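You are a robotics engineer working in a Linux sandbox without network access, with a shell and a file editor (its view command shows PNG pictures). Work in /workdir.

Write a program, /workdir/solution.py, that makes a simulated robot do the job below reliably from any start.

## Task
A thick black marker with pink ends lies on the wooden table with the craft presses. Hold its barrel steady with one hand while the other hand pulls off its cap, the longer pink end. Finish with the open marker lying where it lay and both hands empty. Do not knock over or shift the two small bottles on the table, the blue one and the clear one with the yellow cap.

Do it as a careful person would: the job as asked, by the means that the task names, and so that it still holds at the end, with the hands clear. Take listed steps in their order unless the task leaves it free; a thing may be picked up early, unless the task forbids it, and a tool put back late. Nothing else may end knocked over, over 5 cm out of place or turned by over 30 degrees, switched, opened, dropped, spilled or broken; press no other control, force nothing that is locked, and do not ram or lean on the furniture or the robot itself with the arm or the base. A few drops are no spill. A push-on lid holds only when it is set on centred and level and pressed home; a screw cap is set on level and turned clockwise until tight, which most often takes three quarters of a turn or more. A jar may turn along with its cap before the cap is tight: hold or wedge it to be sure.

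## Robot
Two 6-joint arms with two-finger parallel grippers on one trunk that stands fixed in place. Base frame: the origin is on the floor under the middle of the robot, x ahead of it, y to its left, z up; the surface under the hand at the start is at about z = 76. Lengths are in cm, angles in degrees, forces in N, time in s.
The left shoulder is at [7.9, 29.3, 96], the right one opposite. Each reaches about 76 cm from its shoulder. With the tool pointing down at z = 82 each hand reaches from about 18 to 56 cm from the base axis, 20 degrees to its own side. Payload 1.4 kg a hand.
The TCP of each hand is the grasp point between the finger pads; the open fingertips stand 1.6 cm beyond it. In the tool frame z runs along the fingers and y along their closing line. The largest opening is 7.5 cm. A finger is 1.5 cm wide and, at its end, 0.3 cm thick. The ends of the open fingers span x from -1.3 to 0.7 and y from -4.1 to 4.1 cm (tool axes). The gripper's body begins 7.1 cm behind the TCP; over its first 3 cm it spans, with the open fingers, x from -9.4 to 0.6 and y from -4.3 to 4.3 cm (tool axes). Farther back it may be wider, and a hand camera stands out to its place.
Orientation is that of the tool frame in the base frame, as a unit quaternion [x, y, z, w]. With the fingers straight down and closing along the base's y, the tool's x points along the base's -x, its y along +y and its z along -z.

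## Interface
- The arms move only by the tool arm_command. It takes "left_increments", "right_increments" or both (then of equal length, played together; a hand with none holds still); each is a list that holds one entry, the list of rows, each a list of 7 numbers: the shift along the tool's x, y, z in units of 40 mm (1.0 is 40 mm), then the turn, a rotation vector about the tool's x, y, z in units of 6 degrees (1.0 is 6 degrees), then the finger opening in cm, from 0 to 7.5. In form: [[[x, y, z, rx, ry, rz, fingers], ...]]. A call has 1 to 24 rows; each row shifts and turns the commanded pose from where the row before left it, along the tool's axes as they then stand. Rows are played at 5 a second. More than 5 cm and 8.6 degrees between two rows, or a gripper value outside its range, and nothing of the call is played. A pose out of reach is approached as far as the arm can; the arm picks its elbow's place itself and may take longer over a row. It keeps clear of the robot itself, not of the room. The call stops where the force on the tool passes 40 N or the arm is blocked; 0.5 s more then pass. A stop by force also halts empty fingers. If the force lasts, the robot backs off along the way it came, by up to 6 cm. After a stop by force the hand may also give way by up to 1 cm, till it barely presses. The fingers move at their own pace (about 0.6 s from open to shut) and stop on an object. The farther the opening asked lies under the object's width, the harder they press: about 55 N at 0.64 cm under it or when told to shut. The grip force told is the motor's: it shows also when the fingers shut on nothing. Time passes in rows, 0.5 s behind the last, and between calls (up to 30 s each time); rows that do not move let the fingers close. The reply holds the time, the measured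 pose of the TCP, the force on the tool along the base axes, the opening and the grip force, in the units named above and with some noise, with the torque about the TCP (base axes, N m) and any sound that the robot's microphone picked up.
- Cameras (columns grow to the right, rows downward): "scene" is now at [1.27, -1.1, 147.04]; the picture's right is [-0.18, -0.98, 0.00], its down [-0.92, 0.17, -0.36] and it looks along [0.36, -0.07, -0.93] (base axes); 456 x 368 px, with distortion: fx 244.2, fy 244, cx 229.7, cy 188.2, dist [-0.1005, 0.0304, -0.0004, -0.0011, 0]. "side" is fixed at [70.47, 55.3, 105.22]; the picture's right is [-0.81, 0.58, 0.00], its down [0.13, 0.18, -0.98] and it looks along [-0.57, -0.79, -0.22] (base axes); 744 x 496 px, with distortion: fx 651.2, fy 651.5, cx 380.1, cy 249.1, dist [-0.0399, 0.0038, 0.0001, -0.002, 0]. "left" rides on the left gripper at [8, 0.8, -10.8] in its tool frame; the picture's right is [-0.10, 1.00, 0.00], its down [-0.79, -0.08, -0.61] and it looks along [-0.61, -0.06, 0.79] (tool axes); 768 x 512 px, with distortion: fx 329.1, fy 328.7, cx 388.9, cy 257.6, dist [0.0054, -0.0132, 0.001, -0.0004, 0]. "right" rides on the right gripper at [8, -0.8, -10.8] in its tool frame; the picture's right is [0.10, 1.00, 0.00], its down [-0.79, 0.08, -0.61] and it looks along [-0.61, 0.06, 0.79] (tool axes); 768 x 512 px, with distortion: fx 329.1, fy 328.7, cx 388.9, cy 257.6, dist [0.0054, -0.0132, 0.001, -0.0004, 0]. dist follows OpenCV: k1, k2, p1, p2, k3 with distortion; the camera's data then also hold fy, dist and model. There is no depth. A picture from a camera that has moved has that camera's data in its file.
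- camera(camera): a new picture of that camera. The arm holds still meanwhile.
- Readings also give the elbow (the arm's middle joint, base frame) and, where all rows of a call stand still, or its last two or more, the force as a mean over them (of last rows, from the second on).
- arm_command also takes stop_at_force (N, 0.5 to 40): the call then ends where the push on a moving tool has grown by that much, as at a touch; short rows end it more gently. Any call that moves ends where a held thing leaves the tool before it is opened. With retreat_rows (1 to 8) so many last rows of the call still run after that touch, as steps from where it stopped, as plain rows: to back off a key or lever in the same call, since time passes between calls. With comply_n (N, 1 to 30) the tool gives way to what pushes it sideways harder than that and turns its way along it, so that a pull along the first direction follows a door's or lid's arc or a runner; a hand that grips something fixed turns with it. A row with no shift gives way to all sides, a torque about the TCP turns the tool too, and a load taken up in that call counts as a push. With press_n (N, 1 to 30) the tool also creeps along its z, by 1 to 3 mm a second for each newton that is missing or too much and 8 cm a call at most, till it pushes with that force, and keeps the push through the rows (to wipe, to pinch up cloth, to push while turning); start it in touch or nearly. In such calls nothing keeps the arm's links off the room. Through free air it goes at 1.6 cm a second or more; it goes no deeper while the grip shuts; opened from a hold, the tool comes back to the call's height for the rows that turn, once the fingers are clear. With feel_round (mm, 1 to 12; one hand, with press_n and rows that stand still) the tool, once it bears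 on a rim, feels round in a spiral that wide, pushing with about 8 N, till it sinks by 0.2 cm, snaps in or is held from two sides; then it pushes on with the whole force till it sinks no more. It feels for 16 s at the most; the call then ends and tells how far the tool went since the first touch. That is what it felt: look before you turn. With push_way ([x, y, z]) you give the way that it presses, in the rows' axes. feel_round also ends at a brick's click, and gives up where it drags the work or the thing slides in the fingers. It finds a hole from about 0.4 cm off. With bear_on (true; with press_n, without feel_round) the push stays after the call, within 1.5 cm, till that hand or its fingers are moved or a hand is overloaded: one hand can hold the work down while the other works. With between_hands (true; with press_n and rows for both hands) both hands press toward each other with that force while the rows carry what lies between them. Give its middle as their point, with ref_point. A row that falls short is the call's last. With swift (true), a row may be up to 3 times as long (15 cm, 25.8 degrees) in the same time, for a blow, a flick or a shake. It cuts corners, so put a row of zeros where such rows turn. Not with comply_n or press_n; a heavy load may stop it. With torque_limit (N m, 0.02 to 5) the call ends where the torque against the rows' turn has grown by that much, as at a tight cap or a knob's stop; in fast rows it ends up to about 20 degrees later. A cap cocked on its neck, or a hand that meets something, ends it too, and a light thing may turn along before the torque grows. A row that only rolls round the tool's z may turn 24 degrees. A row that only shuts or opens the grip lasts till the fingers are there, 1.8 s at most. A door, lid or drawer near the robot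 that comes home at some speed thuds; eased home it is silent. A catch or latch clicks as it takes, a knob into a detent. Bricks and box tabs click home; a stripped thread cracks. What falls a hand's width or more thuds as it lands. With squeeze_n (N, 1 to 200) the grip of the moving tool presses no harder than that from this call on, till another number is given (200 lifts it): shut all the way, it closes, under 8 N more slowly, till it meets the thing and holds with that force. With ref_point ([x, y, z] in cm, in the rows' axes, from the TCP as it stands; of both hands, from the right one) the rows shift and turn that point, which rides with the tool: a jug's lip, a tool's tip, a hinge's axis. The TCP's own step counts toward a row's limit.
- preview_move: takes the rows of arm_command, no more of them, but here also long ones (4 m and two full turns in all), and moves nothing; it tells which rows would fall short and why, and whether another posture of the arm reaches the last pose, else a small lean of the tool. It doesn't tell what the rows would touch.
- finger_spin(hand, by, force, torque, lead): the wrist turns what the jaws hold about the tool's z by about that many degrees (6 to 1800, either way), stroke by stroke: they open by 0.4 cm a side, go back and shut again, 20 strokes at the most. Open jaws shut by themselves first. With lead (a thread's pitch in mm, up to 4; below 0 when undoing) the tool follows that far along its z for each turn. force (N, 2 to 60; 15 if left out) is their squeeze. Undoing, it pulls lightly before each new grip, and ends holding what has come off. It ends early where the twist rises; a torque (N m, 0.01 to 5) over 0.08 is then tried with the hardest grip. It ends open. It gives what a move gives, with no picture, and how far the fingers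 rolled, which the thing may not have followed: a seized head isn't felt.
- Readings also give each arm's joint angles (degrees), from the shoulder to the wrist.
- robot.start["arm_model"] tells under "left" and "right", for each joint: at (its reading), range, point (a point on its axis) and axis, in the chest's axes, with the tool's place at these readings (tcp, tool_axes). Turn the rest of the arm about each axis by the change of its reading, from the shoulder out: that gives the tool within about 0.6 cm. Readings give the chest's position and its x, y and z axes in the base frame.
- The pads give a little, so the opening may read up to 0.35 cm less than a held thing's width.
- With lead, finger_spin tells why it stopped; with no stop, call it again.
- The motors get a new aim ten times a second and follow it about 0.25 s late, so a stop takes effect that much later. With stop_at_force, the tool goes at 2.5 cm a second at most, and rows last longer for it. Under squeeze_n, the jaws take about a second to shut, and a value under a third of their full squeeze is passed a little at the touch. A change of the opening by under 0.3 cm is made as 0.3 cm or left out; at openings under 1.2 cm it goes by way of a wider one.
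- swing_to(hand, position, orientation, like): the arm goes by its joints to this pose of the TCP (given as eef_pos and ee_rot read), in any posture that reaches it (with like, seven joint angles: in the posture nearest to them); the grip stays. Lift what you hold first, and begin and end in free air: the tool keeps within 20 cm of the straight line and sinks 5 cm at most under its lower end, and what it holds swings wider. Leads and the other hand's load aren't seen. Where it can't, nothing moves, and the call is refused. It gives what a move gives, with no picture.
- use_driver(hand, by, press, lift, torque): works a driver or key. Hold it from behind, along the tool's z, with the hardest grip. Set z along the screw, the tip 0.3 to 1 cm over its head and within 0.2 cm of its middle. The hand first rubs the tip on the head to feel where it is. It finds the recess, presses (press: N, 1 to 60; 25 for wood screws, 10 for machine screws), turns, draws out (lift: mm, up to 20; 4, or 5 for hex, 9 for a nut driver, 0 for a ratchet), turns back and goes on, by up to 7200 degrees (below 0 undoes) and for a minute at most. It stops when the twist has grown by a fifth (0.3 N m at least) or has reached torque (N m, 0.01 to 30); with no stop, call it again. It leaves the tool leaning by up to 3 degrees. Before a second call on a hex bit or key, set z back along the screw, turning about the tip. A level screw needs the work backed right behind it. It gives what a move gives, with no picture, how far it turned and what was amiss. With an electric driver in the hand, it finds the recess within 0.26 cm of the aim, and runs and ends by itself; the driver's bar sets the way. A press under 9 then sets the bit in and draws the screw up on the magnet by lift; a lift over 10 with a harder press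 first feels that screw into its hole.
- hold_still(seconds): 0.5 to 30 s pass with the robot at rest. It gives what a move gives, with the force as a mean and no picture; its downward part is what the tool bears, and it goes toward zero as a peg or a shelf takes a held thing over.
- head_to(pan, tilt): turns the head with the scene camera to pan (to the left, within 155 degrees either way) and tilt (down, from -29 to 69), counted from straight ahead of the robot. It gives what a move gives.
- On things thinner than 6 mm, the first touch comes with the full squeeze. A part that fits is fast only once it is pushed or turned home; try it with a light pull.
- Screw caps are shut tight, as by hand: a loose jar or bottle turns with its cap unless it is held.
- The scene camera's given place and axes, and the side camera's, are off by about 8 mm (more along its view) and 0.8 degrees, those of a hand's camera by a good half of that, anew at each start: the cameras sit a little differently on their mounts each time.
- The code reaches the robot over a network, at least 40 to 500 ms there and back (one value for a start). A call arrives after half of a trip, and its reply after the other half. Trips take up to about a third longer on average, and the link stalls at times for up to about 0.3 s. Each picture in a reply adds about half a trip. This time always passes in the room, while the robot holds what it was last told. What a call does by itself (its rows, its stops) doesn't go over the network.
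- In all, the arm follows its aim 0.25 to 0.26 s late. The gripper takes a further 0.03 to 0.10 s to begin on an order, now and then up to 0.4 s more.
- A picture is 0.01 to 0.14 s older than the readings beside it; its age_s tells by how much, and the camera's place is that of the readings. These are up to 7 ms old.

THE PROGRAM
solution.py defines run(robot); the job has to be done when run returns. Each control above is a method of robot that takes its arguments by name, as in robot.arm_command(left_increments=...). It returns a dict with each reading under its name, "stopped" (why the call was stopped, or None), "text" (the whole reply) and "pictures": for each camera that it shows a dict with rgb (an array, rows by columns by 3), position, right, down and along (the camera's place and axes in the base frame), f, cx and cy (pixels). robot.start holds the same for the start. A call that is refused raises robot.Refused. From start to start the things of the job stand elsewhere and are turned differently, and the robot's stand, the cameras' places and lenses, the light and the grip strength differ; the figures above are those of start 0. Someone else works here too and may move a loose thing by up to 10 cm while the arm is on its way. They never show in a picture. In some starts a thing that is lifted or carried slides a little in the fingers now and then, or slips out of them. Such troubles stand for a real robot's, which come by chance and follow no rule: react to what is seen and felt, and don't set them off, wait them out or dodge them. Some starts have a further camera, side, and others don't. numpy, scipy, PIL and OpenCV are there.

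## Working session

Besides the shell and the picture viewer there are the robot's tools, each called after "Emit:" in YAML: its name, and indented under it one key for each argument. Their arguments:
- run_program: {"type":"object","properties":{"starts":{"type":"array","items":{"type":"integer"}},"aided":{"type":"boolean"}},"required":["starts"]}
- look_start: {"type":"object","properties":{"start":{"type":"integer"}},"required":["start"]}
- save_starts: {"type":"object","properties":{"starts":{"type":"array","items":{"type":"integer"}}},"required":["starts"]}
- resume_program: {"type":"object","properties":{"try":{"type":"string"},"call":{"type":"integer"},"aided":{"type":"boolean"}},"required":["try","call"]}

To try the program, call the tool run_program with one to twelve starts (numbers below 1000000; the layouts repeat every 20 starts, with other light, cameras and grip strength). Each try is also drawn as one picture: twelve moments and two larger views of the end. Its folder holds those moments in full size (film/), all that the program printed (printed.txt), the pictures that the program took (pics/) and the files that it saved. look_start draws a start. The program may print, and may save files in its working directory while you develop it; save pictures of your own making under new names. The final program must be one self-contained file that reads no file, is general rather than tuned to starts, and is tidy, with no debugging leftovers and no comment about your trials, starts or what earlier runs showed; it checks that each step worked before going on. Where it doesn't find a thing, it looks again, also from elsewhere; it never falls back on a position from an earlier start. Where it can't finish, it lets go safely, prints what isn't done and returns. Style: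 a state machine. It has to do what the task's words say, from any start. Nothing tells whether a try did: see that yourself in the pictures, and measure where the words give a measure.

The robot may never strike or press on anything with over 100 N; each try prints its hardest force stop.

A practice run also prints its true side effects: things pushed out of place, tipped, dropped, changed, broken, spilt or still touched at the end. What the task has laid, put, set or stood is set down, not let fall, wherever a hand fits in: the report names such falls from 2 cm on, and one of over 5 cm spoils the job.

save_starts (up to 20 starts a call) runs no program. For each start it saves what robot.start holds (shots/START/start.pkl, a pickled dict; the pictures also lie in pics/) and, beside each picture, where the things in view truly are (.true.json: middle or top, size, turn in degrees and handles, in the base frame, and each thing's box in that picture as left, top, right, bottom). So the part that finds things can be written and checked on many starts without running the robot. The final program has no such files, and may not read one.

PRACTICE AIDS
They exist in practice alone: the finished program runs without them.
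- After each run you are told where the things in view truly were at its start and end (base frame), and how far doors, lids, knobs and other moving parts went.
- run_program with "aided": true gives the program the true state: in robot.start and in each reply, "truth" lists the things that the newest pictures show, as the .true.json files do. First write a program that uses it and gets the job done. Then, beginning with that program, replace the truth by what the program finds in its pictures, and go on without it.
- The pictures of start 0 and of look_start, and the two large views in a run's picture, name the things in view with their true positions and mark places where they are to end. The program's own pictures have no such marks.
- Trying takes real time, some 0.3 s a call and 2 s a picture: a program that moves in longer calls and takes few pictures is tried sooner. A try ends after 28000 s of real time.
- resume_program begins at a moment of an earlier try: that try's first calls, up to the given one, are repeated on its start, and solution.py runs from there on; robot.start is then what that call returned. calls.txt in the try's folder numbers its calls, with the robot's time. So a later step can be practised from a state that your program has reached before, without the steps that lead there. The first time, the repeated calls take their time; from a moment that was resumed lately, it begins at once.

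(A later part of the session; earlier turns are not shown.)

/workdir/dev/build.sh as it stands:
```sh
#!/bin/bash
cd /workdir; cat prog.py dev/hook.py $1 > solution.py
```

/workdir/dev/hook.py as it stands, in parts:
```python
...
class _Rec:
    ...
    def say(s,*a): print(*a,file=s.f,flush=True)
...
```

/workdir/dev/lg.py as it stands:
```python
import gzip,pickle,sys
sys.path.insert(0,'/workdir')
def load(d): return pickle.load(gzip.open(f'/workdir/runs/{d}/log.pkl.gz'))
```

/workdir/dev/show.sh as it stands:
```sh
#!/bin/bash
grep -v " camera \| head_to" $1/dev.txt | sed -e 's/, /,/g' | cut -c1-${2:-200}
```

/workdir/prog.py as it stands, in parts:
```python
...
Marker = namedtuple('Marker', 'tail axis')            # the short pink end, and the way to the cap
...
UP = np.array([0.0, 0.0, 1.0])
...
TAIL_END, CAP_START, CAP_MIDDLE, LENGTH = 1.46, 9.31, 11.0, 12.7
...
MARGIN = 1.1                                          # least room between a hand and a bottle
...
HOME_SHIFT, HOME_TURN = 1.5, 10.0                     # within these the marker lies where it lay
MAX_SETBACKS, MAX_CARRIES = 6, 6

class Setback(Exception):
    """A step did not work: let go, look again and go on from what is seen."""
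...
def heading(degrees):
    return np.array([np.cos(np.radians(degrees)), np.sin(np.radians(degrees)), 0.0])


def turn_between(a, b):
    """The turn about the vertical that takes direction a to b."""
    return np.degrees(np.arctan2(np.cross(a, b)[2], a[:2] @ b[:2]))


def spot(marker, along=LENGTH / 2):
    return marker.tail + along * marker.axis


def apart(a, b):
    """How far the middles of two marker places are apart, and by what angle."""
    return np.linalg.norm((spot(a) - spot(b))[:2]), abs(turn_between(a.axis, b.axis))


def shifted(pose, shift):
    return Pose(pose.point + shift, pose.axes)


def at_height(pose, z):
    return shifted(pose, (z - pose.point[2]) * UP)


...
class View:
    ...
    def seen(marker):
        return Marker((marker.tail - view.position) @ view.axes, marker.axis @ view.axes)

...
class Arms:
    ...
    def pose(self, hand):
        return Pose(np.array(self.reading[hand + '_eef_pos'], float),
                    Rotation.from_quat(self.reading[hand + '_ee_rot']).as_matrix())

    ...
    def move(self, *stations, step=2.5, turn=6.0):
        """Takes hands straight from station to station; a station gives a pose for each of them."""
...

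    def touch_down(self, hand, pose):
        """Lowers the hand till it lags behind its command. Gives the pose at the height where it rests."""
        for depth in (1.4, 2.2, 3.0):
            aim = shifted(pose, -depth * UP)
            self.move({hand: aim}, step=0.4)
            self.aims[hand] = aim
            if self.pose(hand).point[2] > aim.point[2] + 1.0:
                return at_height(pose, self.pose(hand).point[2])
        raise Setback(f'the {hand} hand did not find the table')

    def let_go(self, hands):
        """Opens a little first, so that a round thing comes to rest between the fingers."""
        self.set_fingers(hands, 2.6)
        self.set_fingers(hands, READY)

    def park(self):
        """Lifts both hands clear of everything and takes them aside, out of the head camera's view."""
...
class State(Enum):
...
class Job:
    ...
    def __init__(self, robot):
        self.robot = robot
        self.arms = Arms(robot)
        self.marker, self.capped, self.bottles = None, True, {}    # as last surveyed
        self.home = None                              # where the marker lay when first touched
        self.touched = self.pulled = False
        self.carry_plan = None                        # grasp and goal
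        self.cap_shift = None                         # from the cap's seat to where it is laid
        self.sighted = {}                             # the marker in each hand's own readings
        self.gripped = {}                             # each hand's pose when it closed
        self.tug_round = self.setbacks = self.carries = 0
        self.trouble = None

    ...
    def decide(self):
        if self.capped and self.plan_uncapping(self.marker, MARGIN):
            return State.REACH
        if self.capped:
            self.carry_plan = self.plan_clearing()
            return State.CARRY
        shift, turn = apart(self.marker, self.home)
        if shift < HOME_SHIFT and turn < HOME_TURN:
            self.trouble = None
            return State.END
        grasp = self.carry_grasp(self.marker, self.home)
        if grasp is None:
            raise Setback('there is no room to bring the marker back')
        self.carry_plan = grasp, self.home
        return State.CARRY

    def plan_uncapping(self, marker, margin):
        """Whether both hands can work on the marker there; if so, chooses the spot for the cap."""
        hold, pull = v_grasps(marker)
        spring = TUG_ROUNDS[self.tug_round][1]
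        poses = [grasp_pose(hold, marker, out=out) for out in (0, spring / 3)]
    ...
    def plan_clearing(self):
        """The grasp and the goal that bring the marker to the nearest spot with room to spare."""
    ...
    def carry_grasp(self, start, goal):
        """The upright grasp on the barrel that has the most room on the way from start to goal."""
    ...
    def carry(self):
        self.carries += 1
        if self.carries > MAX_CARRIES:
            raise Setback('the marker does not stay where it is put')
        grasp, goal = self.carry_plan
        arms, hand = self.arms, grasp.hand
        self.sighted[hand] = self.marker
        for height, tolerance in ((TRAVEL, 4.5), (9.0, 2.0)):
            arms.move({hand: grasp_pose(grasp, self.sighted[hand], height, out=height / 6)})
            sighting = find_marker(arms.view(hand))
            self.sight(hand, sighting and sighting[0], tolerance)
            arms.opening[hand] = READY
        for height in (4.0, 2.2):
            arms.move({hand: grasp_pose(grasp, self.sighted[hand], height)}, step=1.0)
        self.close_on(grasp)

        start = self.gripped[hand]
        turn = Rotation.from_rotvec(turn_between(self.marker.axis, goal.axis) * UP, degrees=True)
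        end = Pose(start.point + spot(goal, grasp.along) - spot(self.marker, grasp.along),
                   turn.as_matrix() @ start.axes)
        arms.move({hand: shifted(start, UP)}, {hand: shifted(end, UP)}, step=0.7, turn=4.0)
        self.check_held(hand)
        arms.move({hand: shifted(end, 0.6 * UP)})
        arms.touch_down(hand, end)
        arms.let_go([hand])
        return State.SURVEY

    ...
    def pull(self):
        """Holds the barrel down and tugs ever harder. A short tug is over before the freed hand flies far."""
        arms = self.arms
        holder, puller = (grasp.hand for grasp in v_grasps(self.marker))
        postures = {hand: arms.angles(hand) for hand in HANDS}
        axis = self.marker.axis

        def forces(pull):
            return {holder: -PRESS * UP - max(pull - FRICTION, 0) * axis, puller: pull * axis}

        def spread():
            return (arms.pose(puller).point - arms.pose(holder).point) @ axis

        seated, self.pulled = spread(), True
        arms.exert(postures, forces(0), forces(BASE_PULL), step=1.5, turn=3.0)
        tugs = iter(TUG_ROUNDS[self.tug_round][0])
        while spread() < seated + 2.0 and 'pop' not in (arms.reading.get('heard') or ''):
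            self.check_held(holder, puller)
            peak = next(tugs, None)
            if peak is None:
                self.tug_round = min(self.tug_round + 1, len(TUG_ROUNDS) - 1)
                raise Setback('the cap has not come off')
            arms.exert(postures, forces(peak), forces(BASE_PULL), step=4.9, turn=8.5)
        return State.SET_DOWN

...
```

```bash
cd /workdir; for d in 012_start58 011_start32; do dev/show.sh runs/$d 200 | sed -n '/^GRIP/,/^SURVEY/p'; done
```

```text
GRIP
  21 t30.7 n7 R[33.3,2.7,77.53] F[-4.7,-5.9,11.2] g4.18  art [33.0,6.1,77.0]/180/90 cap[33.0,11.2,77.0]/180/90
  22 t32.4 n3 R[33.66,3.05,77.53] F[-2.7,-2.6,7.9] g1.86  art [33.5,6.3,77.0]/180/89 cap[33.5,11.5,77.1]/180/89
  23 t34.6 n7 L[32.97,11.59,77.9] F[-4.5,3.8,13.0] g4.18 r[33.68,3.08,77.52] F[-1.5,-3.3,6.5] g1.86  art [33.5,6.4,77.0]/180/89 cap[33.5,11.5,77.1]/180/89
  24 t36.3 n3 L[33.69,11.54,77.88] F[-1.6,2.6,10.1] g2.02 r[33.97,3.1,77.52] F[-1.8,-4.1,8.1] g1.86  art [33.8,6.4,77.0]/179/89 cap[33.9,11.5,77.1]/180/90
PULL
  25 t39.1 n10 L[33.81,11.98,77.85] F[1.5,-6.9,3.0] g2.02 R[33.82,2.76,77.28] F[-0.5,-1.5,18.4] g1.86  art [33.8,6.4,77.0]/179/89 cap[33.9,11.5,77.1]/180/90
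  26 t40.4 n2 L[33.8,11.95,77.85] F[2.1,-5.6,3.5] g2.02 R[33.97,2.63,77.28] F[-3.6,-1.6,16.8] g1.86  art [33.8,6.4,77.0]/179/89 cap[33.9,11.5,77.1]/180/90
  27 t42.0 n4 L[33.71,11.96,77.86] F[-0.6,-6.3,0.9] g2.02 R[33.79,2.79,77.26] F[-1.6,-3.6,16.7] g1.86  art [33.8,6.4,77.0]/179/89 cap[33.9,11.5,77.1]/180/89
  28 t43.7 n4 L[33.74,11.95,77.85] F[-0.7,-4.5,2.9] g2.02 R[33.78,2.79,77.27] F[1.2,-1.8,17.1] g1.86  art [33.8,6.4,77.0]/179/89 cap[33.8,11.5,77.1]/180/89
  29 t45.4 n4 L[33.76,11.93,77.84] F[-1.9,-3.7,4.3] g2.02 R[33.78,2.8,77.25] F[-1.3,-4.2,18.8] g1.86  art [33.8,6.4,77.0]/180/89 cap[33.8,11.5,77.1]/180/89
  30 t47.0 n4 L[33.72,11.94,77.86] F[-1.1,-5.2,0.7] g2.02 R[33.78,2.83,77.26] F[-1.7,-5.8,20.0] g1.86  art [33.8,6.4,77.0]/180/89 cap[33.8,11.5,77.1]/-180/89
  31 t49.1 n6 L[34.11,14.0,77.86] F[-0.5,4.1,10.3] g2.0 R[33.82,2.74,77.26] F[-1.7,-3.1,15.6] g1.86  heard: pop art [33.9,6.3,77.0]/179/90 cap[34.3,13.9,77.1]/-176/85
SET_DOWN
  32 t50.9 n5 L[33.21,15.42,77.95] F[-1.4,-1.1,0.4] g2.0 r[33.81,2.74,77.27] F[-1.0,-3.3,16.6] g1.86  art [33.9,6.3,77.0]/179/90 cap[33.2,15.1,77.1]/180/89
  33 t54.0 n11 L[29.83,16.82,78.14] F[4.5,-1.4,-3.6] g2.0 R[33.77,2.89,77.62] F[1.5,1.6,-2.1] g1.86  art [33.6,6.2,77.0]/179/90 cap[29.8,16.5,77.3]/180/89
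  34 t55.0 n1 L[29.82,16.72,78.39] F[0.6,0.0,1.6] g2.0 R[33.03,2.44,77.74] F[-1.4,-1.0,-0.9] g1.86  art [32.8,5.7,77.1]/180/92 cap[29.9,16.5,77.5]/180/89
  35 t56.9 n5 l[29.83,16.75,78.39] F[2.1,0.3,-1.2] g2.0 R[33.23,2.97,77.53] F[0.6,-1.8,7.1] g1.86  art [33.0,6.3,77.0]/-180/90 cap[29.9,16.5,77.6]/180/89
  36 t58.7 n5 L[30.25,16.57,77.81] F[-2.9,5.7,16.5] g2.0 r[33.24,2.96,77.53] F[0.0,-1.4,6.2] g1.86  art [33.0,6.3,77.0]/-180/90 cap[30.3,16.4,77.1]/-179/90
  37 t60.8 n3 L[30.13,16.57,77.93] F[-0.7,1.0,1.6] g2.6 R[32.99,2.97,77.53] F[-1.8,-2.9,5.7] g2.54  art [33.1,6.3,77.0]/180/90 cap[30.3,16.3,77.0]/-180/88
  38 t62.5 n3 L[30.3,16.55,77.95] F[1.4,0.1,0.9] g4.2 R[32.48,2.96,77.58] F[-3.8,-3.9,8.1] g4.22  art [33.3,6.3,76.9]/180/90 cap[30.3,16.3,77.0]/-180/88
SURVEY
GRIP
  38 t55.9 n7 R[30.5,2.86,77.82] F[-3.3,-6.1,13.9] g4.12  art [29.8,5.7,77.0]/180/90 cap[29.8,10.8,77.0]/180/90
  39 t57.4 n3 R[31.33,2.98,77.75] F[-0.2,-4.7,9.1] g1.75  art [30.9,5.7,77.0]/-180/89 cap[31.0,10.8,77.1]/-180/89
  40 t59.4 n7 L[30.36,11.26,77.63] F[-4.8,6.5,17.6] g4.16 r[31.35,3.0,77.74] F[-1.0,-5.1,10.0] g1.75  art [31.0,5.7,77.0]/180/89 cap[31.0,10.9,77.1]/180/89
  41 t60.8 n3 L[31.31,11.17,77.56] F[-1.5,5.6,12.0] g1.85 r[31.35,3.0,77.74] F[-1.4,-4.9,10.5] g1.72  art [31.0,5.7,77.0]/180/89 cap[31.0,10.9,77.1]/180/89
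PULL
  42 t63.5 n10 L[31.28,11.58,77.5] F[-2.0,-6.1,1.7] g1.85 R[31.13,2.7,77.5] F[-0.9,-1.5,17.1] g1.72  art [31.0,5.7,77.0]/180/89 cap[31.0,10.9,77.1]/180/89
  43 t64.5 n2 L[31.32,11.55,77.51] F[-0.2,-6.9,3.0] g1.85 R[31.11,2.71,77.48] F[-1.4,-0.5,15.8] g1.72  art [31.0,5.7,77.0]/180/89 cap[31.0,10.9,77.1]/180/89
  44 t66.0 n4 L[31.28,11.56,77.51] F[0.6,-6.6,1.5] g1.85 R[31.11,2.72,77.48] F[-2.8,-4.0,18.5] g1.72  art [31.0,5.7,77.0]/180/89 cap[31.0,10.9,77.1]/-180/89
  45 t67.4 n4 L[31.29,11.57,77.52] F[3.5,-7.6,0.0] g1.85 R[31.13,2.72,77.49] F[-1.1,-2.1,17.6] g1.72  art [31.0,5.7,77.0]/180/89 cap[31.0,10.9,77.1]/-180/89
  46 t68.9 n4 L[31.43,12.49,77.54] F[0.3,-1.8,5.1] g1.82 R[31.15,2.69,77.49] F[-0.9,-1.5,18.5] g1.72  heard: pop art [31.0,5.7,77.0]/180/89 cap[31.1,11.8,77.1]/-177/88
SET_DOWN
  47 t70.5 n5 L[30.5,15.05,77.66] F[2.8,-1.0,-2.2] g1.82 r[31.15,2.69,77.49] F[-0.5,-1.1,17.6] g1.72  art [31.0,5.7,77.0]/180/89 cap[30.0,14.5,77.2]/-180/89
  48 t73.4 n11 L[27.32,16.4,78.03] F[2.6,-1.1,-1.9] g1.82 R[31.11,2.92,77.86] F[1.4,-0.8,-1.7] g1.72  art [30.7,5.7,77.0]/179/90 cap[26.9,15.8,77.6]/-180/89
  49 t74.2 n1 L[27.33,16.31,78.05] F[1.4,-0.5,-0.7] g1.82 R[30.3,2.67,77.91] F[3.0,3.0,-3.4] g1.72  art [29.8,5.4,77.0]/179/91 cap[26.9,15.7,77.6]/180/90
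  50 t75.7 n4 l[27.33,16.31,78.05] F[0.3,-0.4,-0.9] g1.82 R[30.28,2.87,77.8] F[-1.9,-2.9,7.1] g1.72  art [29.8,5.6,77.0]/179/91 cap[26.9,15.7,77.6]/180/90
  51 t77.3 n5 L[27.56,16.14,77.44] F[-3.5,5.0,17.8] g1.82 r[30.29,2.89,77.79] F[-1.7,-3.7,7.9] g1.72  art [29.8,5.6,77.0]/179/91 cap[27.2,15.6,77.1]/180/91
  52 t78.8 n3 L[27.22,16.14,77.48] F[-3.7,4.9,18.0] g2.57 R[30.07,2.92,77.81] F[-0.3,-2.6,8.6] g2.61  art [29.7,5.6,76.9]/179/90 cap[26.8,15.5,77.0]/180/88
  53 t80.2 n3 L[26.53,16.16,77.58] F[-6.0,7.6,18.4] g4.12 R[29.43,2.87,77.89] F[-2.6,-4.6,10.9] g4.16  art [29.7,5.6,76.9]/179/90 cap[26.8,15.5,77.0]/180/88
SURVEY
```

```bash
cd /workdir; cat > dev/moved.py <<'E'
import sys,glob,os; sys.path.insert(0,'/workdir/dev')
from lg import *
import numpy as np
for d in sorted(sum([glob.glob('/workdir/runs/'+p) for p in sys.argv[1:]],[])):
    if not os.path.exists(d+'/log.pkl.gz'): continue
    L=load(os.path.basename(d)); seen={}
    for i,(n,kw,r) in enumerate(L):
        for t in r.get('truth',[]): seen.setdefault(t['name'],{}).setdefault(tuple(t['centre']),[]).append(i)
    out=[]
    for k,v in seen.items():
        if k in('art marker','marker cap'): continue
        if len(v)>(2 if k in('lid','gift tag','stamp card','pencil') else 1): out.append((k,{p:(i[0],i[-1]) for p,i in v.items()}))
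    print(os.path.basename(d),len(seen),out)
E
python3 dev/moved.py '010*' '011*' '012*' | cut -c1-400
```

```text
010_start0 20 []
010_start1 20 [('pencil', {(58.0, 59.0, 76.3): (3, 79), (58.0, 62.6, 76.3): (3, 79), (58.0, 66.2, 76.3): (9, 61)})]
011_start21 21 [('pencil', {(58.0, 59.0, 76.3): (4, 74), (58.0, 62.6, 76.3): (4, 74), (58.0, 66.2, 76.3): (10, 71)})]
011_start24 20 []
011_start26 20 []
011_start32 21 []
011_start33 21 [('pencil', {(63.0, 54.0, 76.3): (4, 41), (63.0, 57.6, 76.3): (4, 41), (63.0, 61.2, 76.3): (4, 4)})]
011_start35 21 []
012_start42 20 []
012_start47 20 []
012_start49 20 []
012_start50 21 []
012_start51 20 []
012_start54 20 []
012_start56 20 []
012_start57 20 []
012_start58 20 []
012_start59 21 []
```

```bash
cd /workdir; python3 - <<'E'
s=open('prog.py').read()
a=s.index("    def touch_down(self, hand, pose):"); b=s.index("    def let_go(self, hands):")
s=s[:a]+'''    def touch_down(self, hand, pose):
        """Lowers the hand till it lags behind its command, then eases off. Gives the pose it rests in."""
        for depth in (1.0, 1.8, 2.6):
            aim = shifted(pose, -depth * UP)
            self.move({hand: aim}, step=0.4)
            self.aims[hand] = aim
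            if self.pose(hand).point[2] > aim.point[2] + 0.7:
                rest = at_height(pose, self.pose(hand).point[2])
                self.move({hand: rest}, step=0.4)
                return rest
        raise Setback(f'the {hand} hand did not find the table')

'''+s[b:]
s=s.replace("while spread() < seated + 2.0 and","while spread() < seated + 1.4 and")
s=s.replace("MAX_SETBACKS, MAX_CARRIES = 6, 6","MAX_SETBACKS, MAX_PLANS = 6, 14")
s=s.replace('''        self.carries += 1
        if self.carries > MAX_CARRIES:
            raise Setback('the marker does not stay where it is put')
''','')
s=s.replace("self.tug_round = self.setbacks = self.carries = 0","self.tug_round = self.setbacks = self.plans = 0")
s=s.replace('''        if self.capped and self.plan_uncapping(self.marker, MARGIN):
            return State.REACH
        if self.capped:
            self.carry_plan = self.plan_clearing()
            return State.CARRY
        shift, turn = apart(self.marker, self.home)
        if shift < HOME_SHIFT and turn < HOME_TURN:
            self.trouble = None
            return State.END
''','''        shift, turn = apart(self.marker, self.home)
        if not self.capped and shift < HOME_SHIFT and turn < HOME_TURN:
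            self.trouble = None
            return State.END
        self.plans += 1
        if self.plans > MAX_PLANS:
            self.trouble = 'too many attempts'
            return State.END
        if self.capped and self.plan_uncapping(self.marker, MARGIN):
            return State.REACH
        if self.capped:
            self.carry_plan = self.plan_clearing()
            return State.CARRY
''')
open('prog.py','w').write(s)
E
cat > dev/tw_move.py <<'E'

# someone moves the marker after the first survey (done here by the robot itself)
def _tweak(job,rec):
    rng=np.random.default_rng(int(abs(rec.start['left_eef_pos'][0]*100+rec.start['right_eef_pos'][1]*1000)))
    reach,carry=job.reach,job.carry; done=[]
    def disturb(fn):
        def g():
            if not done:
                done.append(1); keep=job.marker,job.carry_plan,job.cap_shift
                for _ in range(200):
                    ax=heading(90+rng.uniform(-35,35)); mid=spot(job.marker)+rng.uniform(5,10)*heading(rng.uniform(0,360))
                    goal=Marker(mid-LENGTH/2*ax,ax)
                    if mid[0]>44: continue
                    gr=job.carry_grasp(job.marker,goal)
                    if gr: break
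                rec.say('DISTURB',spot(goal,5.85),turn_between(heading(90),ax)); print('DISTURB',spot(goal,5.85),round(turn_between(heading(90),ax)))
                job.carry_plan=gr,goal; carry(); job.arms.park()
                job.marker,job.carry_plan,job.cap_shift=keep; job.touched=False
            return fn()
        return g
    job.reach,job.carry=disturb(reach),disturb(carry)
E
dev/build.sh dev/tw_move.py
```

```text
(no output)
```

Emit:
run_program:
  starts: [60,61,63,66,70,72]
  aided: true

```text
start 60: the program ran to its end; ended at 189 s after 107 calls; force stops 0; side effects: wrap pot marker1 was pushed out of place; picture: runs/013_start60/film.png
truly, at the start (base frame, cm): art marker middle [33.0, 1.1, 77.0], turned 180.0 degrees; ink refill bottle middle [31.5, -39.9, 82.4], turned 53.0 degrees; sample bottle middle [39.0, 20.0, 80.1], turned 180.0 degrees; lid middle [39.0, 20.0, 83.8], turned 180.0 degrees; lid middle [31.5, -39.9, 88.3], turned 53.0 degrees; marker cap middle [33.0, 6.2, 77.0], turned 180.0 degrees; carded strawberry bag middle [55.0, -19.5, 76.2], turned -91.0 degrees; cat postcard middle [55.0, -5.0, 76.0], turned 179.0 degrees; carded bear bag middle [55.0, -32.0, 76.2], turned -92.0 degrees; mushroom postcard middle [55.0, 7.5, 76.0], turned -180.0 degrees; heart badge middle [50.5, -46.5, 76.3], turned 161.0 degrees; gift tag middle [52.0, 21.0, 76.0], turned -94.0 degrees; fish badge middle [59.0, -46.5, 76.3], turned 155.0 degrees; stamp card middle [52.0, 33.0, 76.0], turned -89.0 degrees
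truly, at the end (base frame, cm): art marker middle [24.7, -1.5, 76.9], turned 159.0 degrees; ink refill bottle middle [31.5, -39.9, 82.4], turned 53.0 degrees; sample bottle middle [39.0, 20.0, 80.1], turned 180.0 degrees; lid middle [31.5, -39.9, 88.3], turned 53.0 degrees; red ink pad middle [51.0, 48.0, 76.7], turned -90.0 degrees; heart badge middle [50.5, -46.5, 76.3], turned 161.0 degrees; mushroom badge middle [50.5, -55.0, 76.3], turned 151.0 degrees; lid middle [39.0, 20.0, 83.8], turned 180.0 degrees; stamp card middle [52.0, 33.0, 76.0], turned -89.0 degrees; cloud sticker pack middle [31.0, 76.6, 76.9], turned -90.0 degrees; finished work tray middle [35.0, -77.0, 77.7], turned -90.0 degrees; fish badge middle [59.0, -46.5, 76.3], turned 155.0 degrees; pencil middle [58.0, 59.0, 76.3], turned 178.0 degrees; cat badge middle [59.0, -55.0, 76.3], turned -166.0 degrees; thank you stamp middle [62.0, 48.0, 79.7], turned -90.0 degrees; pencil middle [58.0, 62.6, 76.3], turned -178.0 degrees
DISTURB [25.58 -2.18 76.95] -23
REACH: the right hand does not see the marker
Done: the cap is off and the open marker lies where it lay.

start 61: the program ran to its end; ended at 199 s after 108 calls; force stops 0; side effects: wrap pot marker1 was pushed out of place; picture: runs/013_start61/film.png
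truly, at the start (base frame, cm): art marker middle [33.0, 1.1, 77.0], turned 180.0 degrees; ink refill bottle middle [36.2, -21.5, 82.4], turned 93.0 degrees; sample bottle middle [39.0, 20.0, 80.1], turned 180.0 degrees; lid middle [39.0, 20.0, 83.8], turned 180.0 degrees; lid middle [36.2, -21.5, 88.3], turned 93.0 degrees; marker cap middle [33.0, 6.2, 77.0], turned 180.0 degrees; gift tag middle [52.0, 21.0, 76.0], turned -94.0 degrees; mushroom postcard middle [55.0, 7.5, 76.0], turned -180.0 degrees; stamp card middle [52.0, 33.0, 76.0], turned -89.0 degrees; gift tag middle [63.0, 21.0, 76.0], turned -85.0 degrees; cat postcard middle [55.0, -5.0, 76.0], turned 179.0 degrees; carded strawberry bag middle [55.0, -19.5, 76.2], turned -91.0 degrees; stamp card middle [63.0, 33.0, 76.0], turned -93.0 degrees; red ink pad middle [51.0, 48.0, 76.7], turned -90.0 degrees; carded bear bag middle [55.0, -32.0, 76.2], turned -92.0 degrees; thank you stamp middle [62.0, 48.0, 79.7], turned -90.0 degrees
truly, at the end (base frame, cm): art marker middle [27.5, 2.2, 76.9], turned 149.0 degrees; ink refill bottle middle [36.2, -21.5, 82.4], turned 93.0 degrees; sample bottle middle [39.0, 20.0, 80.1], turned 180.0 degrees; red ink pad middle [51.0, 48.0, 76.7], turned -90.0 degrees; heart badge middle [50.5, -46.5, 76.3], turned 161.0 degrees; mushroom badge middle [50.5, -55.0, 76.3], turned 151.0 degrees; lid middle [36.2, -21.5, 88.3], turned 93.0 degrees; lid middle [39.0, 20.0, 83.8], turned 180.0 degrees; stamp card middle [52.0, 33.0, 76.0], turned -89.0 degrees; finished work tray middle [35.0, -77.0, 77.7], turned -90.0 degrees; fish badge middle [59.0, -46.5, 76.3], turned 155.0 degrees; cat badge middle [59.0, -55.0, 76.3], turned -166.0 degrees; pencil middle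 [58.0, 59.0, 76.3], turned 178.0 degrees; thank you stamp middle [62.0, 48.0, 79.7], turned -90.0 degrees; pencil middle [58.0, 62.6, 76.3], turned -178.0 degrees; carded bear bag middle [55.0, -32.0, 76.2], turned -92.0 degrees
DISTURB [26.55  1.27 76.95] -31
CARRY: the marker is no longer where it was
Done: the cap is off and the open marker lies where it lay.

start 63: the program ran to its end; ended at 127 s after 69 calls; force stops 0; side effects: wrap pot marker1 was pushed out of place; picture: runs/013_start63/film.png
truly, at the start (base frame, cm): art marker middle [38.0, 1.1, 77.0], turned 180.0 degrees; ink refill bottle middle [45.7, -41.4, 82.4], turned 154.0 degrees; sample bottle middle [44.0, 20.0, 80.1], turned 180.0 degrees; marker cap middle [38.0, 6.2, 77.0], turned 180.0 degrees; lid middle [44.0, 20.0, 83.8], turned 180.0 degrees; lid middle [45.7, -41.4, 88.3], turned 154.0 degrees; carded strawberry bag middle [60.0, -19.5, 76.2], turned -91.0 degrees; cat postcard middle [60.0, -5.0, 76.0], turned 179.0 degrees; carded bear bag middle [60.0, -32.0, 76.2], turned -92.0 degrees; gift tag middle [57.0, 21.0, 76.0], turned -94.0 degrees; mushroom postcard middle [60.0, 7.5, 76.0], turned -180.0 degrees
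truly, at the end (base frame, cm): art marker middle [34.3, 6.2, 76.9], turned -170.0 degrees; ink refill bottle middle [45.7, -41.4, 82.4], turned 154.0 degrees; sample bottle middle [44.0, 20.0, 80.1], turned 180.0 degrees; lid middle [45.7, -41.4, 88.3], turned 154.0 degrees; red ink pad middle [56.0, 48.0, 76.7], turned -90.0 degrees; heart badge middle [55.5, -46.5, 76.3], turned 161.0 degrees; mushroom badge middle [55.5, -55.0, 76.3], turned 151.0 degrees; cloud sticker pack middle [36.0, 76.6, 76.9], turned -90.0 degrees; lid middle [44.0, 20.0, 83.8], turned 180.0 degrees; finished work tray middle [40.0, -77.0, 77.7], turned -90.0 degrees; stamp card middle [57.0, 33.0, 76.0], turned -89.0 degrees; fish badge middle [64.0, -46.5, 76.3], turned 155.0 degrees; pencil middle [63.0, 59.0, 76.3], turned 178.0 degrees; cat badge middle [64.0, -55.0, 76.3], turned -166.0 degrees; restock tray middle [36.0, 82.0, 77.0], turned -90.0 degrees; carded bear bag middle [60.0, -32.0, 76.2], turned -92.0 degrees
DISTURB [33.92  6.15 76.95] 11
REACH: the marker is no longer where it was
Done: the cap is off and the open marker lies where it lay.

start 66: the program ran to its end; ended at 161 s after 104 calls; force stops 0; side effects: none; picture: runs/013_start66/film.png
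truly, at the start (base frame, cm): art marker middle [33.0, 1.1, 77.0], turned 180.0 degrees; ink refill bottle middle [39.9, -16.3, 82.4], turned -174.0 degrees; sample bottle middle [39.0, 20.0, 80.1], turned 180.0 degrees; lid middle [39.9, -16.3, 88.3], turned -174.0 degrees; lid middle [39.0, 20.0, 83.8], turned 180.0 degrees; marker cap middle [33.0, 6.2, 77.0], turned 180.0 degrees; gift tag middle [52.0, 21.0, 76.0], turned -94.0 degrees; cat postcard middle [55.0, -5.0, 76.0], turned 179.0 degrees; carded strawberry bag middle [55.0, -19.5, 76.2], turned -91.0 degrees; mushroom postcard middle [55.0, 7.5, 76.0], turned -180.0 degrees; stamp card middle [52.0, 33.0, 76.0], turned -89.0 degrees; carded bear bag middle [55.0, -32.0, 76.2], turned -92.0 degrees; gift tag middle [63.0, 21.0, 76.0], turned -85.0 degrees; stamp card middle [63.0, 33.0, 76.0], turned -93.0 degrees; red ink pad middle [51.0, 48.0, 76.7], turned -90.0 degrees
truly, at the end (base frame, cm): art marker middle [36.4, -2.3, 76.9], turned -163.0 degrees; ink refill bottle middle [39.9, -16.3, 82.4], turned -174.0 degrees; sample bottle middle [39.0, 20.0, 80.1], turned 180.0 degrees; heart badge middle [50.5, -46.5, 76.3], turned 161.0 degrees; mushroom badge middle [50.5, -55.0, 76.3], turned 151.0 degrees; red ink pad middle [51.0, 48.0, 76.7], turned -90.0 degrees; cloud sticker pack middle [31.0, 76.6, 76.9], turned -90.0 degrees; lid middle [39.0, 20.0, 83.8], turned 180.0 degrees; finished work tray middle [35.0, -77.0, 77.7], turned -90.0 degrees; stamp card middle [52.0, 33.0, 76.0], turned -89.0 degrees; fish badge middle [59.0, -46.5, 76.3], turned 155.0 degrees; cat badge middle [59.0, -55.0, 76.3], turned -166.0 degrees; pencil middle [58.0, 59.0, 76.3], turned 178.0 degrees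; lid middle [39.9, -16.3, 88.3], turned -174.0 degrees; thank you stamp middle [62.0, 48.0, 79.7], turned -90.0 degrees; carded bear bag middle [55.0, -32.0, 76.2], turned -92.0 degrees
DISTURB [38.08 -2.23 76.95] 16
REACH: the right hand does not see the marker
Done: the cap is off and the open marker lies where it lay.

start 70: the program ran to its end; ended at 169 s after 109 calls; force stops 1, the hardest at 40 N; side effects: wrap pot marker1 was pushed out of place; picture: runs/013_start70/film.png
truly, at the start (base frame, cm): art marker middle [38.0, 1.1, 77.0], turned 180.0 degrees; ink refill bottle middle [30.7, -25.2, 82.4], turned -131.0 degrees; sample bottle middle [44.0, 20.0, 80.1], turned 180.0 degrees; lid middle [30.7, -25.2, 88.3], turned -131.0 degrees; marker cap middle [38.0, 6.2, 77.0], turned 180.0 degrees; lid middle [44.0, 20.0, 83.8], turned 180.0 degrees; gift tag middle [57.0, 21.0, 76.0], turned -94.0 degrees; mushroom postcard middle [60.0, 7.5, 76.0], turned -180.0 degrees; cat postcard middle [60.0, -5.0, 76.0], turned 179.0 degrees; carded strawberry bag middle [60.0, -19.5, 76.2], turned -91.0 degrees; stamp card middle [57.0, 33.0, 76.0], turned -89.0 degrees; carded bear bag middle [60.0, -32.0, 76.2], turned -92.0 degrees; gift tag middle [68.0, 21.0, 76.0], turned -85.0 degrees
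truly, at the end (base frame, cm): art marker middle [28.1, -2.9, 76.9], turned 32.0 degrees; ink refill bottle middle [30.7, -25.2, 82.4], turned -131.0 degrees; sample bottle middle [44.0, 20.0, 80.1], turned 180.0 degrees; lid middle [30.7, -25.2, 88.3], turned -131.0 degrees; heart badge middle [55.5, -46.5, 76.3], turned 161.0 degrees; mushroom badge middle [55.5, -55.0, 76.3], turned 151.0 degrees; red ink pad middle [56.0, 48.0, 76.7], turned -90.0 degrees; cloud sticker pack middle [36.0, 76.6, 76.9], turned -90.0 degrees; finished work tray middle [40.0, -77.0, 77.7], turned -90.0 degrees; lid middle [44.0, 20.0, 83.8], turned 180.0 degrees; restock tray middle [36.0, 82.0, 77.0], turned -90.0 degrees; stamp card middle [57.0, 33.0, 76.0], turned -89.0 degrees; fish badge middle [64.0, -46.5, 76.3], turned 155.0 degrees; pencil middle [63.0, 59.0, 76.3], turned 178.0 degrees; cat badge middle [64.0, -55.0, 76.3], turned -166.0 degrees; pencil middle [63.0, 62.6, 76.3], turned -178.0 degrees
DISTURB [28.97 -1.48 76.95] 32
REACH: the right hand does not see the marker
Done: the cap is off and the open marker lies where it lay.

start 72: the program ran to its end; ended at 106 s after 67 calls; force stops 0; side effects: none; picture: runs/013_start72/film.png
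truly, at the start (base frame, cm): art marker middle [33.0, 6.1, 77.0], turned 180.0 degrees; ink refill bottle middle [36.7, -19.1, 82.4], turned 137.0 degrees; sample bottle middle [39.0, 25.0, 80.1], turned 180.0 degrees; lid middle [39.0, 25.0, 83.8], turned 180.0 degrees; lid middle [36.7, -19.1, 88.3], turned 137.0 degrees; marker cap middle [33.0, 11.2, 77.0], turned 180.0 degrees; gift tag middle [52.0, 26.0, 76.0], turned -94.0 degrees; mushroom postcard middle [55.0, 12.5, 76.0], turned -180.0 degrees; stamp card middle [52.0, 38.0, 76.0], turned -89.0 degrees; cat postcard middle [55.0, 0.0, 76.0], turned 179.0 degrees; carded strawberry bag middle [55.0, -14.5, 76.2], turned -91.0 degrees; gift tag middle [63.0, 26.0, 76.0], turned -85.0 degrees; stamp card middle [63.0, 38.0, 76.0], turned -93.0 degrees; carded bear bag middle [55.0, -27.0, 76.2], turned -92.0 degrees; red ink pad middle [51.0, 53.0, 76.7], turned -90.0 degrees
truly, at the end (base frame, cm): art marker middle [27.0, 12.3, 76.9], turned -172.0 degrees; ink refill bottle middle [36.7, -19.1, 82.4], turned 137.0 degrees; sample bottle middle [39.0, 25.0, 80.1], turned 180.0 degrees; mushroom badge middle [50.5, -50.0, 76.3], turned 151.0 degrees; red ink pad middle [51.0, 53.0, 76.7], turned -90.0 degrees; lid middle [39.0, 25.0, 83.8], turned 180.0 degrees; heart badge middle [50.5, -41.5, 76.3], turned 161.0 degrees; finished work tray middle [35.0, -72.0, 77.7], turned -90.0 degrees; stamp card middle [52.0, 38.0, 76.0], turned -89.0 degrees; lid middle [36.7, -19.1, 88.3], turned 137.0 degrees; cat badge middle [59.0, -50.0, 76.3], turned -166.0 degrees; fish badge middle [59.0, -41.5, 76.3], turned 155.0 degrees; thank you stamp middle [62.0, 53.0, 79.7], turned -90.0 degrees; marker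 cap middle [22.7, 21.7, 77.0], turned -172.0 degrees; pencil middle [58.0, 64.0, 76.3], turned 178.0 degrees; plain kraft notebook middle [57.0, -67.0, 76.6], turned -88.0 degrees
DISTURB [27.88 14.98 76.95] 6
CARRY: the marker is no longer where it was
Done: the cap is off and the open marker lies where it lay.
```

```bash
cd /workdir; dev/show.sh runs/013_start70 210 | sed -n '/^DISTURB/,$p' | awk 'NR<3 || NR>24' | head -120
```

```text
DISTURB [28.97 -1.48 76.95] 32.18907222569618
CARRY
SURVEY
  29 t45.5 n4 L[37.43,16.74,95.67] F[-0.1,-0.8,-2.9] g7.49 R[38.13,-9.32,95.49] F[-1.4,0.2,-2.2] g7.46  art [28.2,-2.6,77.0]/-148/90 cap[25.5,1.7,77.0]/-148/90
  30 t49.5 n16 L[32.57,49.47,96.62] F[-6.1,-5.1,-3.5] g7.49 R[32.31,-49.4,96.73] F[-4.5,2.9,-0.4] g7.46  art [28.2,-2.6,77.0]/-148/90
  marker [28.1  -1.15 76.95] yaw 32.1 True {'blue': array([ 30. ,-22.8]),'yellow': array([43.4,21. ])} off home 0.00 0.0
DECIDE
   State.REACH None [-5.2   2.64  0.  ]
REACH
  33 t56.3 n24 L[20.84,10.47,91.46] F[0.0,-0.3,2.5] g7.49 R[34.66,-11.4,91.33] F[1.4,-0.1,1.2] g7.46  art [28.2,-2.6,77.0]/-148/90 cap[25.5,1.7,77.0]/-148/90
  sight right (array([27.24,-4.24,76.76]),'yaw 32.9 pitch -1.2','d 3.22 0.8')
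  sight left (array([27.49,-1.18,75.35]),'yaw 30.8 pitch 4.7','d 0.61 1.3')
  36 t59.8 n11 L[24.5,4.28,83.28] F[0.0,-1.1,3.1] g4.19 R[29.62,-7.71,84.15] F[1.5,0.5,1.8] g4.16  art [28.2,-2.6,77.0]/-148/90 cap[25.5,1.7,77.0]/-148/90
  sight right (array([28.01,-4.13,76.55]),'yaw 32.6 pitch -2.0','d 0.78 0.3')
  sight left (array([28.14,-1.26,75.92]),'yaw 31.0 pitch 4.6','d 0.65 0.2')
  39 t62.8 n8 L[25.17,3.32,80.11] F[-0.6,-0.6,2.8] g4.19 R[29.82,-6.98,80.48] F[0.1,0.0,1.9] g4.16  art [28.2,-2.6,77.0]/-148/90 cap[25.5,1.7,77.0]/-148/90
  sight right (array([28.21,-3.88,76.49]),'yaw 32.4 pitch -2.3','d 0.32 0.1')
  sight left (array([28.37,-1.39,75.96]),'yaw 31.0 pitch 4.4','d 0.27 0.0')
  42 t65.2 n4 L[25.62,3.45,78.25] F[-1.4,-1.9,3.1] g4.19 R[29.88,-6.79,78.41] F[-1.9,-1.9,2.3] g4.16  art [28.2,-2.6,77.0]/-148/90 cap[25.5,1.7,77.0]/-148/90
  43 t66.0 n1 L[25.51,3.39,78.25] F[-0.5,-1.6,2.1] g4.19 R[30.09,-6.77,78.33] F[2.4,0.4,0.1] g4.16  art [28.2,-2.6,77.0]/-148/90 cap[25.5,1.7,77.0]/-148/90
GRIP
  44 t67.7 n6 R[30.18,-6.69,77.37] F[-1.3,-2.8,8.3] g4.16  art [28.2,-2.6,77.0]/-148/90 cap[25.5,1.7,77.0]/-148/90
  45 t68.9 n3 R[30.18,-6.7,77.39] F[4.1,0.2,0.9] g4.16  art [28.2,-2.6,77.0]/-148/90 cap[25.5,1.7,77.0]/-148/90
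  46 t70.2 n3 R[29.96,-6.86,77.4] F[-1.8,-1.1,-0.2] g1.82  art [27.9,-2.7,77.0]/-148/90 cap[25.2,1.6,77.0]/-148/90
  47 t72.0 n6 L[25.43,3.42,76.93] F[-6.3,7.5,18.4] g4.19 r[29.96,-6.86,77.4] F[-0.8,-0.8,0.6] g1.82  art [27.9,-2.7,77.0]/-148/90 cap[25.2,1.6,77.0]/-148/90
  48 t73.2 n3 L[25.47,3.45,76.95] F[-2.9,1.9,3.5] g4.19 r[29.96,-6.86,77.4] F[-0.8,-1.1,0.6] g1.82  art [27.9,-2.7,77.0]/-148/90 cap[25.2,1.6,77.0]/-148/90
  49 t74.5 n3 L[25.37,3.36,76.96] F[-0.8,0.8,1.5] g1.92 r[30.16,-6.74,77.4] F[-1.8,-0.1,-0.7] g1.82  art [28.1,-2.6,77.0]/-148/90 cap[25.4,1.7,77.1]/-148/90
PULL
  50 t76.1 n9 L[25.31,3.45,76.93] F[0.0,0.0,2.2] g1.92 R[30.15,-6.87,77.23] F[-0.1,-1.4,14.3] g1.79  art [28.1,-2.6,77.0]/-148/89 cap[25.4,1.7,77.0]/-148/89
  51 t76.9 n4 L[25.31,3.45,76.93] F[-0.1,-0.2,1.1] g1.92 R[30.34,-7.03,77.19] F[-3.6,-0.5,15.9] g1.79  art [28.1,-2.6,77.0]/-148/89 cap[25.4,1.7,77.0]/-148/89
  52 t77.6 n4 L[25.32,3.45,76.93] F[1.0,-1.5,0.9] g1.92 R[30.41,-7.05,77.2] F[-4.0,3.7,16.1] g1.79  art [28.1,-2.6,77.0]/-148/89 cap[25.4,1.7,77.0]/-148/89
  53 t78.4 n6 L[25.32,3.45,76.93] F[0.5,-0.9,0.0] g1.92 R[30.51,-7.08,77.2] F[-3.7,7.5,14.4] g1.79  art [28.1,-2.6,77.0]/-148/89 cap[25.4,1.7,77.0]/-148/89
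  54 t79.2 n6 L[25.31,3.43,76.93] F[1.9,-1.4,0.1] g1.92 R[30.56,-7.12,77.17] F[-6.3,9.3,12.9] g1.79  art [28.1,-2.6,77.0]/-148/89 cap[25.4,1.7,77.0]/-148/89
  55 t79.9 n6 L[25.37,3.38,76.92] F[2.3,-3.1,0.0] g1.92 R[30.64,-7.25,77.15] F[-7.2,11.7,12.2] g1.79  art [28.2,-2.6,77.0]/-148/89 cap[25.4,1.7,77.0]/-148/90
  56 t80.7 n8 L[25.67,2.99,76.94] F[4.8,-5.9,-0.3] g1.89 R[30.94,-7.66,77.15] F[-4.6,12.4,11.1] g1.79  art [28.4,-3.1,77.0]/-148/89 cap[25.7,1.3,77.1]/-148/89
  57 t81.4 n8 L[26.23,2.28,77.41] F[6.9,-7.9,-7.4] g1.86 R[31.43,-8.48,77.31] F[-6.9,16.0,10.4] g1.76  art [29.0,-3.8,77.3]/-149/87 cap[26.2,0.5,77.6]/-149/87
  58 t82.2 n10 L[25.83,2.89,77.07] F[3.3,-2.6,-1.3] g1.86 R[33.49,-11.72,77.31] F[-7.0,9.0,16.2] g1.73  heard: pop art [31.3,-7.1,76.9]/-151/90 cap[25.8,1.2,77.2]/-150/85
SET_DOWN
  59 t84.4 n8 L[25.76,3.15,79.37] F[1.1,-0.7,-3.0] g1.86 r[33.49,-11.78,77.3] F[-6.6,8.4,16.2] g1.73  art [31.4,-7.2,76.9]/-151/90 cap[25.7,1.6,79.7]/-146/93
  60 t85.5 n9 L[25.33,3.38,79.54] F[3.8,-0.6,-3.2] g1.86 R[33.69,-12.15,77.39] F[-3.0,7.3,11.8] g1.73  art [31.6,-7.7,76.9]/-151/90 cap[25.4,1.8,79.9]/-147/93
  61 t86.3 n9 L[25.33,3.38,79.54] F[3.7,-1.7,-2.7] g1.86 R[33.66,-12.14,77.4] F[-2.0,5.7,11.5] g1.73  art [31.6,-7.7,76.9]/-151/90 cap[25.4,1.8,79.9]/-147/93
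  62 t90.4 n17 l[25.32,3.37,79.54] F[3.5,-1.8,1.1] g1.86 R[33.13,-11.87,77.12] F[-1.1,-5.7,28.4] g1.73  art [31.7,-7.7,76.9]/-151/90 cap[25.4,1.8,79.9]/-147/93
  63 t91.3 n2 l[25.31,3.37,79.55] F[3.0,-0.8,-1.7] g1.82 R[33.28,-11.77,77.42] F[-1.0,-6.3,24.8] g1.73  art [31.7,-7.7,76.9]/-151/90 cap[25.4,1.8,79.9]/-147/93
  64 t92.1 n18 L[25.31,3.37,79.55] F[3.3,-1.2,-2.0] g1.82 r[33.28,-11.76,77.42] F[-0.7,-6.9,25.7] g1.73  art [31.7,-7.7,76.9]/-151/90 cap[25.4,1.8,79.9]/-147/93
  65 t92.9 n10 L[25.31,3.37,79.55] F[2.4,-0.8,-2.9] g1.82 r[33.27,-11.75,77.42] F[-2.1,-6.3,24.8] g1.73  art [31.6,-7.7,76.9]/-151/90 cap[25.4,1.8,79.9]/-147/93
  66 t93.7 n3 L[25.4,3.28,79.66] F[1.1,-0.5,-0.1] g2.62 R[33.21,-11.76,77.48] F[1.5,-0.4,1.1] g2.11 stopped in row 1 (right hand): the force on the tool passed its limit  art [31.6,-7.7,76.9]/-152/90 cap[26.3,0
  67 t95.1 n3 L[25.41,3.3,79.65] F[0.0,0.4,0.2] g4.22 R[33.9,-11.41,77.56] F[1.2,-0.4,0.5] g4.22  art [31.6,-7.7,76.9]/-152/90 cap[26.2,0.8,77.0]/-154/90
SURVEY
  68 t98.3 n13 L[25.4,3.31,95.98] F[0.1,1.5,-3.2] g4.22 R[33.75,-11.48,95.67] F[0.0,0.3,-3.1] g4.22  art [31.6,-7.7,76.9]/-152/90 cap[26.2,0.8,77.0]/-154/90
  69 t103.0 n21 L[31.8,49.76,96.84] F[-5.2,-4.8,-3.5] g7.49 R[32.03,-49.8,97.21] F[-0.2,0.9,0.0] g7.49  art [31.6,-7.7,76.9]/-152/90
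  marker [31.43 -6.1  76.95] yaw 28.0 False {'blue': array([ 30. ,-22.8]),'yellow': array([43.4,21. ])} off home 5.97 4.1
DECIDE
   State.CARRY (Grasp(hand='right',along=5.0,side=-1,tilt=0.0),array([28.1 ,-1.15,76.95])) [-5.2   2.64  0.  ]
CARRY
  72 t109.0 n20 R[33.81,-10.34,96.56] F[-5.2,-4.3,-3.0] g7.49  art [31.6,-7.7,76.9]/-152/90 cap[26.2,0.8,77.0]/-154/90
  sight right (array([ 31.44,-10.11, 76.95]),'yaw 28.0 pitch 0.0','d 4.01 0.0')
  74 t110.7 n5 R[32.74,-11.74,87.12] F[-0.8,1.6,2.9] g4.19  art [31.6,-7.7,76.9]/-152/90 cap[26.2,0.8,77.0]/-154/90
  sight right (array([31.8 ,-9.53,76.95]),'yaw 28.0 pitch 0.0','d 0.68 0.0')
  76 t112.6 n6 R[32.25,-10.86,81.52] F[-1.3,-3.7,1.7] g4.19  art [31.6,-7.7,76.9]/-152/90 cap[26.2,0.8,77.0]/-154/90
  77 t113.5 n2 R[32.3,-10.5,79.67] F[-1.3,-2.1,1.7] g4.19  art [31.6,-7.7,76.9]/-152/90 cap[26.2,0.8,77.0]/-154/90
  78 t115.7 n8 R[32.46,-10.14,77.67] F[-0.8,-1.2,9.8] g4.19  art [31.6,-7.7,76.9]/-152/90 cap[26.2,0.8,77.0]/-154/90
  79 t116.8 n3 R[32.43,-10.11,77.71] F[1.9,0.7,1.7] g4.19  art [31.6,-7.7,76.9]/-152/90 cap[26.2,0.8,77.0]/-154/90
  80 t118.2 n3 R[31.83,-10.52,77.65] F[1.7,1.1,2.3] g1.73  art [30.8,-8.1,76.9]/-152/90 cap[26.2,0.8,77.0]/-154/90
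  81 t121.0 n11 R[29.43,-5.22,78.75] F[-1.5,-3.5,1.7] g1.73  art [28.2,-2.8,78.0]/-149/89 cap[24.8,3.2,77.0]/-156/88
  82 t121.7 n1 R[29.39,-5.24,78.76] F[-0.5,-4.2,3.8] g1.73  art [28.1,-2.8,78.1]/-149/89 cap[24.8,3.3,77.0]/-156/88
  83 t123.5 n6 R[29.42,-5.1,78.15] F[-1.7,-5.0,12.6] g1.7  art [28.2,-2.6,77.6]/-151/84 cap[24.8,3.3,77.0]/-156/88
  84 t124.9 n4 R[29.41,-5.13,78.2] F[2.0,-1.6,3.9] g1.7  art [28.2,-2.7,77.6]/-151/84 cap[24.8,3.3,77.0]/-156/88
  85 t126.2 n3 R[29.17,-5.28,78.0] F[-0.4,-2.2,2.1] g2.62  art [28.2,-2.6,77.6]/-150/84 cap[24.8,3.3,77.0]/-156/88
  86 t127.6 n3 R[28.91,-5.36,77.82] F[0.7,-0.6,1.5] g4.22  art [28.1,-2.7,77.6]/-149/84 cap[24.7,3.2,77.0]/-154/90
SURVEY
  87 t130.9 n13 L[31.84,49.89,96.86] F[-2.1,-1.7,-0.9] g7.49 R[28.76,-5.85,95.6] F[-2.0,-3.0,-3.6] g4.22  art [26.0,-4.5,76.9]/45/90 cap[22.9,2.3,77.0]/28/88
  88 t135.8 n21 L[31.85,50.09,96.72] F[-3.2,-0.3,-0.1] g7.49 R[32.19,-49.73,96.49] F[0.3,-0.2,-0.2] g7.49  art [26.0,-4.5,76.9]/45/90
  marker [25.93 -3.01 76.95] yaw 45.0 False {'blue': array([ 30. ,-22.8]),'yellow': array([43.4,21. ])} off home 2.93 12.9
DECIDE
   State.CARRY (Grasp(hand='right',along=5.0,side=-1,tilt=0.0),array([28.1 ,-1.15,76.95])) [-5.2   2.64  0.  ]
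CARRY
  91 t142.3 n23 R[29.15,-6.24,96.86] F[-1.9,-3.7,-1.1] g7.49  art [26.0,-4.5,76.9]/45/90 cap[22.9,2.3,77.0]/28/88
  sight right (array([26.33,-7.21,76.95]),'yaw 45.0 pitch 0.0','d 4.22 0.0')
  93 t144.0 n5 R[27.95,-8.39,86.87] F[0.8,3.1,0.9] g4.19  art [26.0,-4.5,76.9]/45/90 cap[22.9,2.3,77.0]/28/88
  sight right (array([26.57,-6.57,76.95]),'yaw 45.0 pitch 0.0','d 0.68 0.0')
  95 t145.9 n6 R[27.77,-7.34,81.51] F[0.7,-0.7,2.1] g4.19  art [26.0,-4.5,76.9]/45/90 cap[22.9,2.3,77.0]/28/88
  96 t146.9 n2 R[27.15,-7.22,79.7] F[0.0,-0.2,2.1] g4.19  art [26.0,-4.5,76.9]/45/90 cap[22.9,2.3,77.0]/28/88
  97 t149.0 n8 R[27.29,-7.25,77.68] F[-2.4,-0.7,10.6] g4.22  art [26.0,-4.5,76.9]/45/90 cap[22.9,2.3,77.0]/28/88
  98 t150.2 n3 R[27.32,-7.27,77.71] F[-1.6,-0.4,3.4] g4.19  art [26.0,-4.5,76.9]/45/90 cap[22.9,2.3,77.0]/28/88
  99 t151.6 n3 R[27.14,-7.49,77.64] F[-1.4,-1.5,2.5] g1.73  art [25.4,-5.1,76.9]/45/90 cap[22.9,2.3,77.0]/28/88
  100 t153.3 n6 R[29.25,-5.42,78.49] F[0.7,2.7,-0.6] g1.73  art [27.8,-2.9,77.7]/35/89 cap[24.0,3.5,77.0]/58/90
  101 t154.1 n1 R[29.29,-5.57,78.39] F[-1.6,-1.8,1.4] g1.73  art [27.9,-3.0,77.6]/34/90 cap[24.0,3.5,77.0]/61/89
  102 t155.6 n5 R[29.48,-5.36,77.7] F[-1.9,1.9,7.0] g1.73  art [28.1,-2.8,77.0]/33/89 cap[24.1,3.9,77.0]/69/88
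  103 t156.8 n3 R[29.46,-5.39,77.74] F[2.8,3.1,-0.5] g1.73  art [28.1,-2.8,77.0]/33/90 cap[24.1,3.9,77.0]/69/88
  104 t158.2 n3 R[29.45,-5.44,77.73] F[-1.2,0.0,0.4] g2.62  art [28.1,-2.9,76.9]/32/90 cap[24.1,3.9,77.0]/70/88
  105 t159.5 n3 R[29.88,-5.12,77.82] F[0.0,2.3,-0.2] g4.22  art [28.1,-2.9,76.9]/32/90 cap[24.1,3.9,77.0]/70/88
SURVEY
  106 t162.7 n13 L[31.9,50.13,96.71] F[-2.0,-0.4,-1.0] g7.49 R[29.87,-5.41,95.7] F[-1.1,-0.6,-1.8] g4.22  art [28.1,-2.9,76.9]/32/90 cap[24.1,3.9,77.0]/70/88
  107 t167.7 n21 L[32.01,50.05,96.55] F[0.1,-0.1,1.1] g7.49 R[32.12,-49.75,96.61] F[-5.7,5.3,-4.1] g7.49  art [28.1,-2.9,76.9]/32/90
  marker [27.95 -1.37 76.95] yaw 32.0 False {'blue': array([ 30. ,-22.8]),'yellow': array([43.4,21. ])} off home 0.27 0.1
DECIDE
   State.END (Grasp(hand='right',along=5.0,side=-1,tilt=0.0),array([28.1 ,-1.15,76.95])) [-5.2   2.64  0.  ]
mount {'left': array([ 0.32, 0.27,-0.92]),'right': array([-0.62, 0.53, 0.47])} TRAIL cali surv deci carr reac reco surv deci reac grip pull set_ surv deci carr surv deci carr surv deci
```

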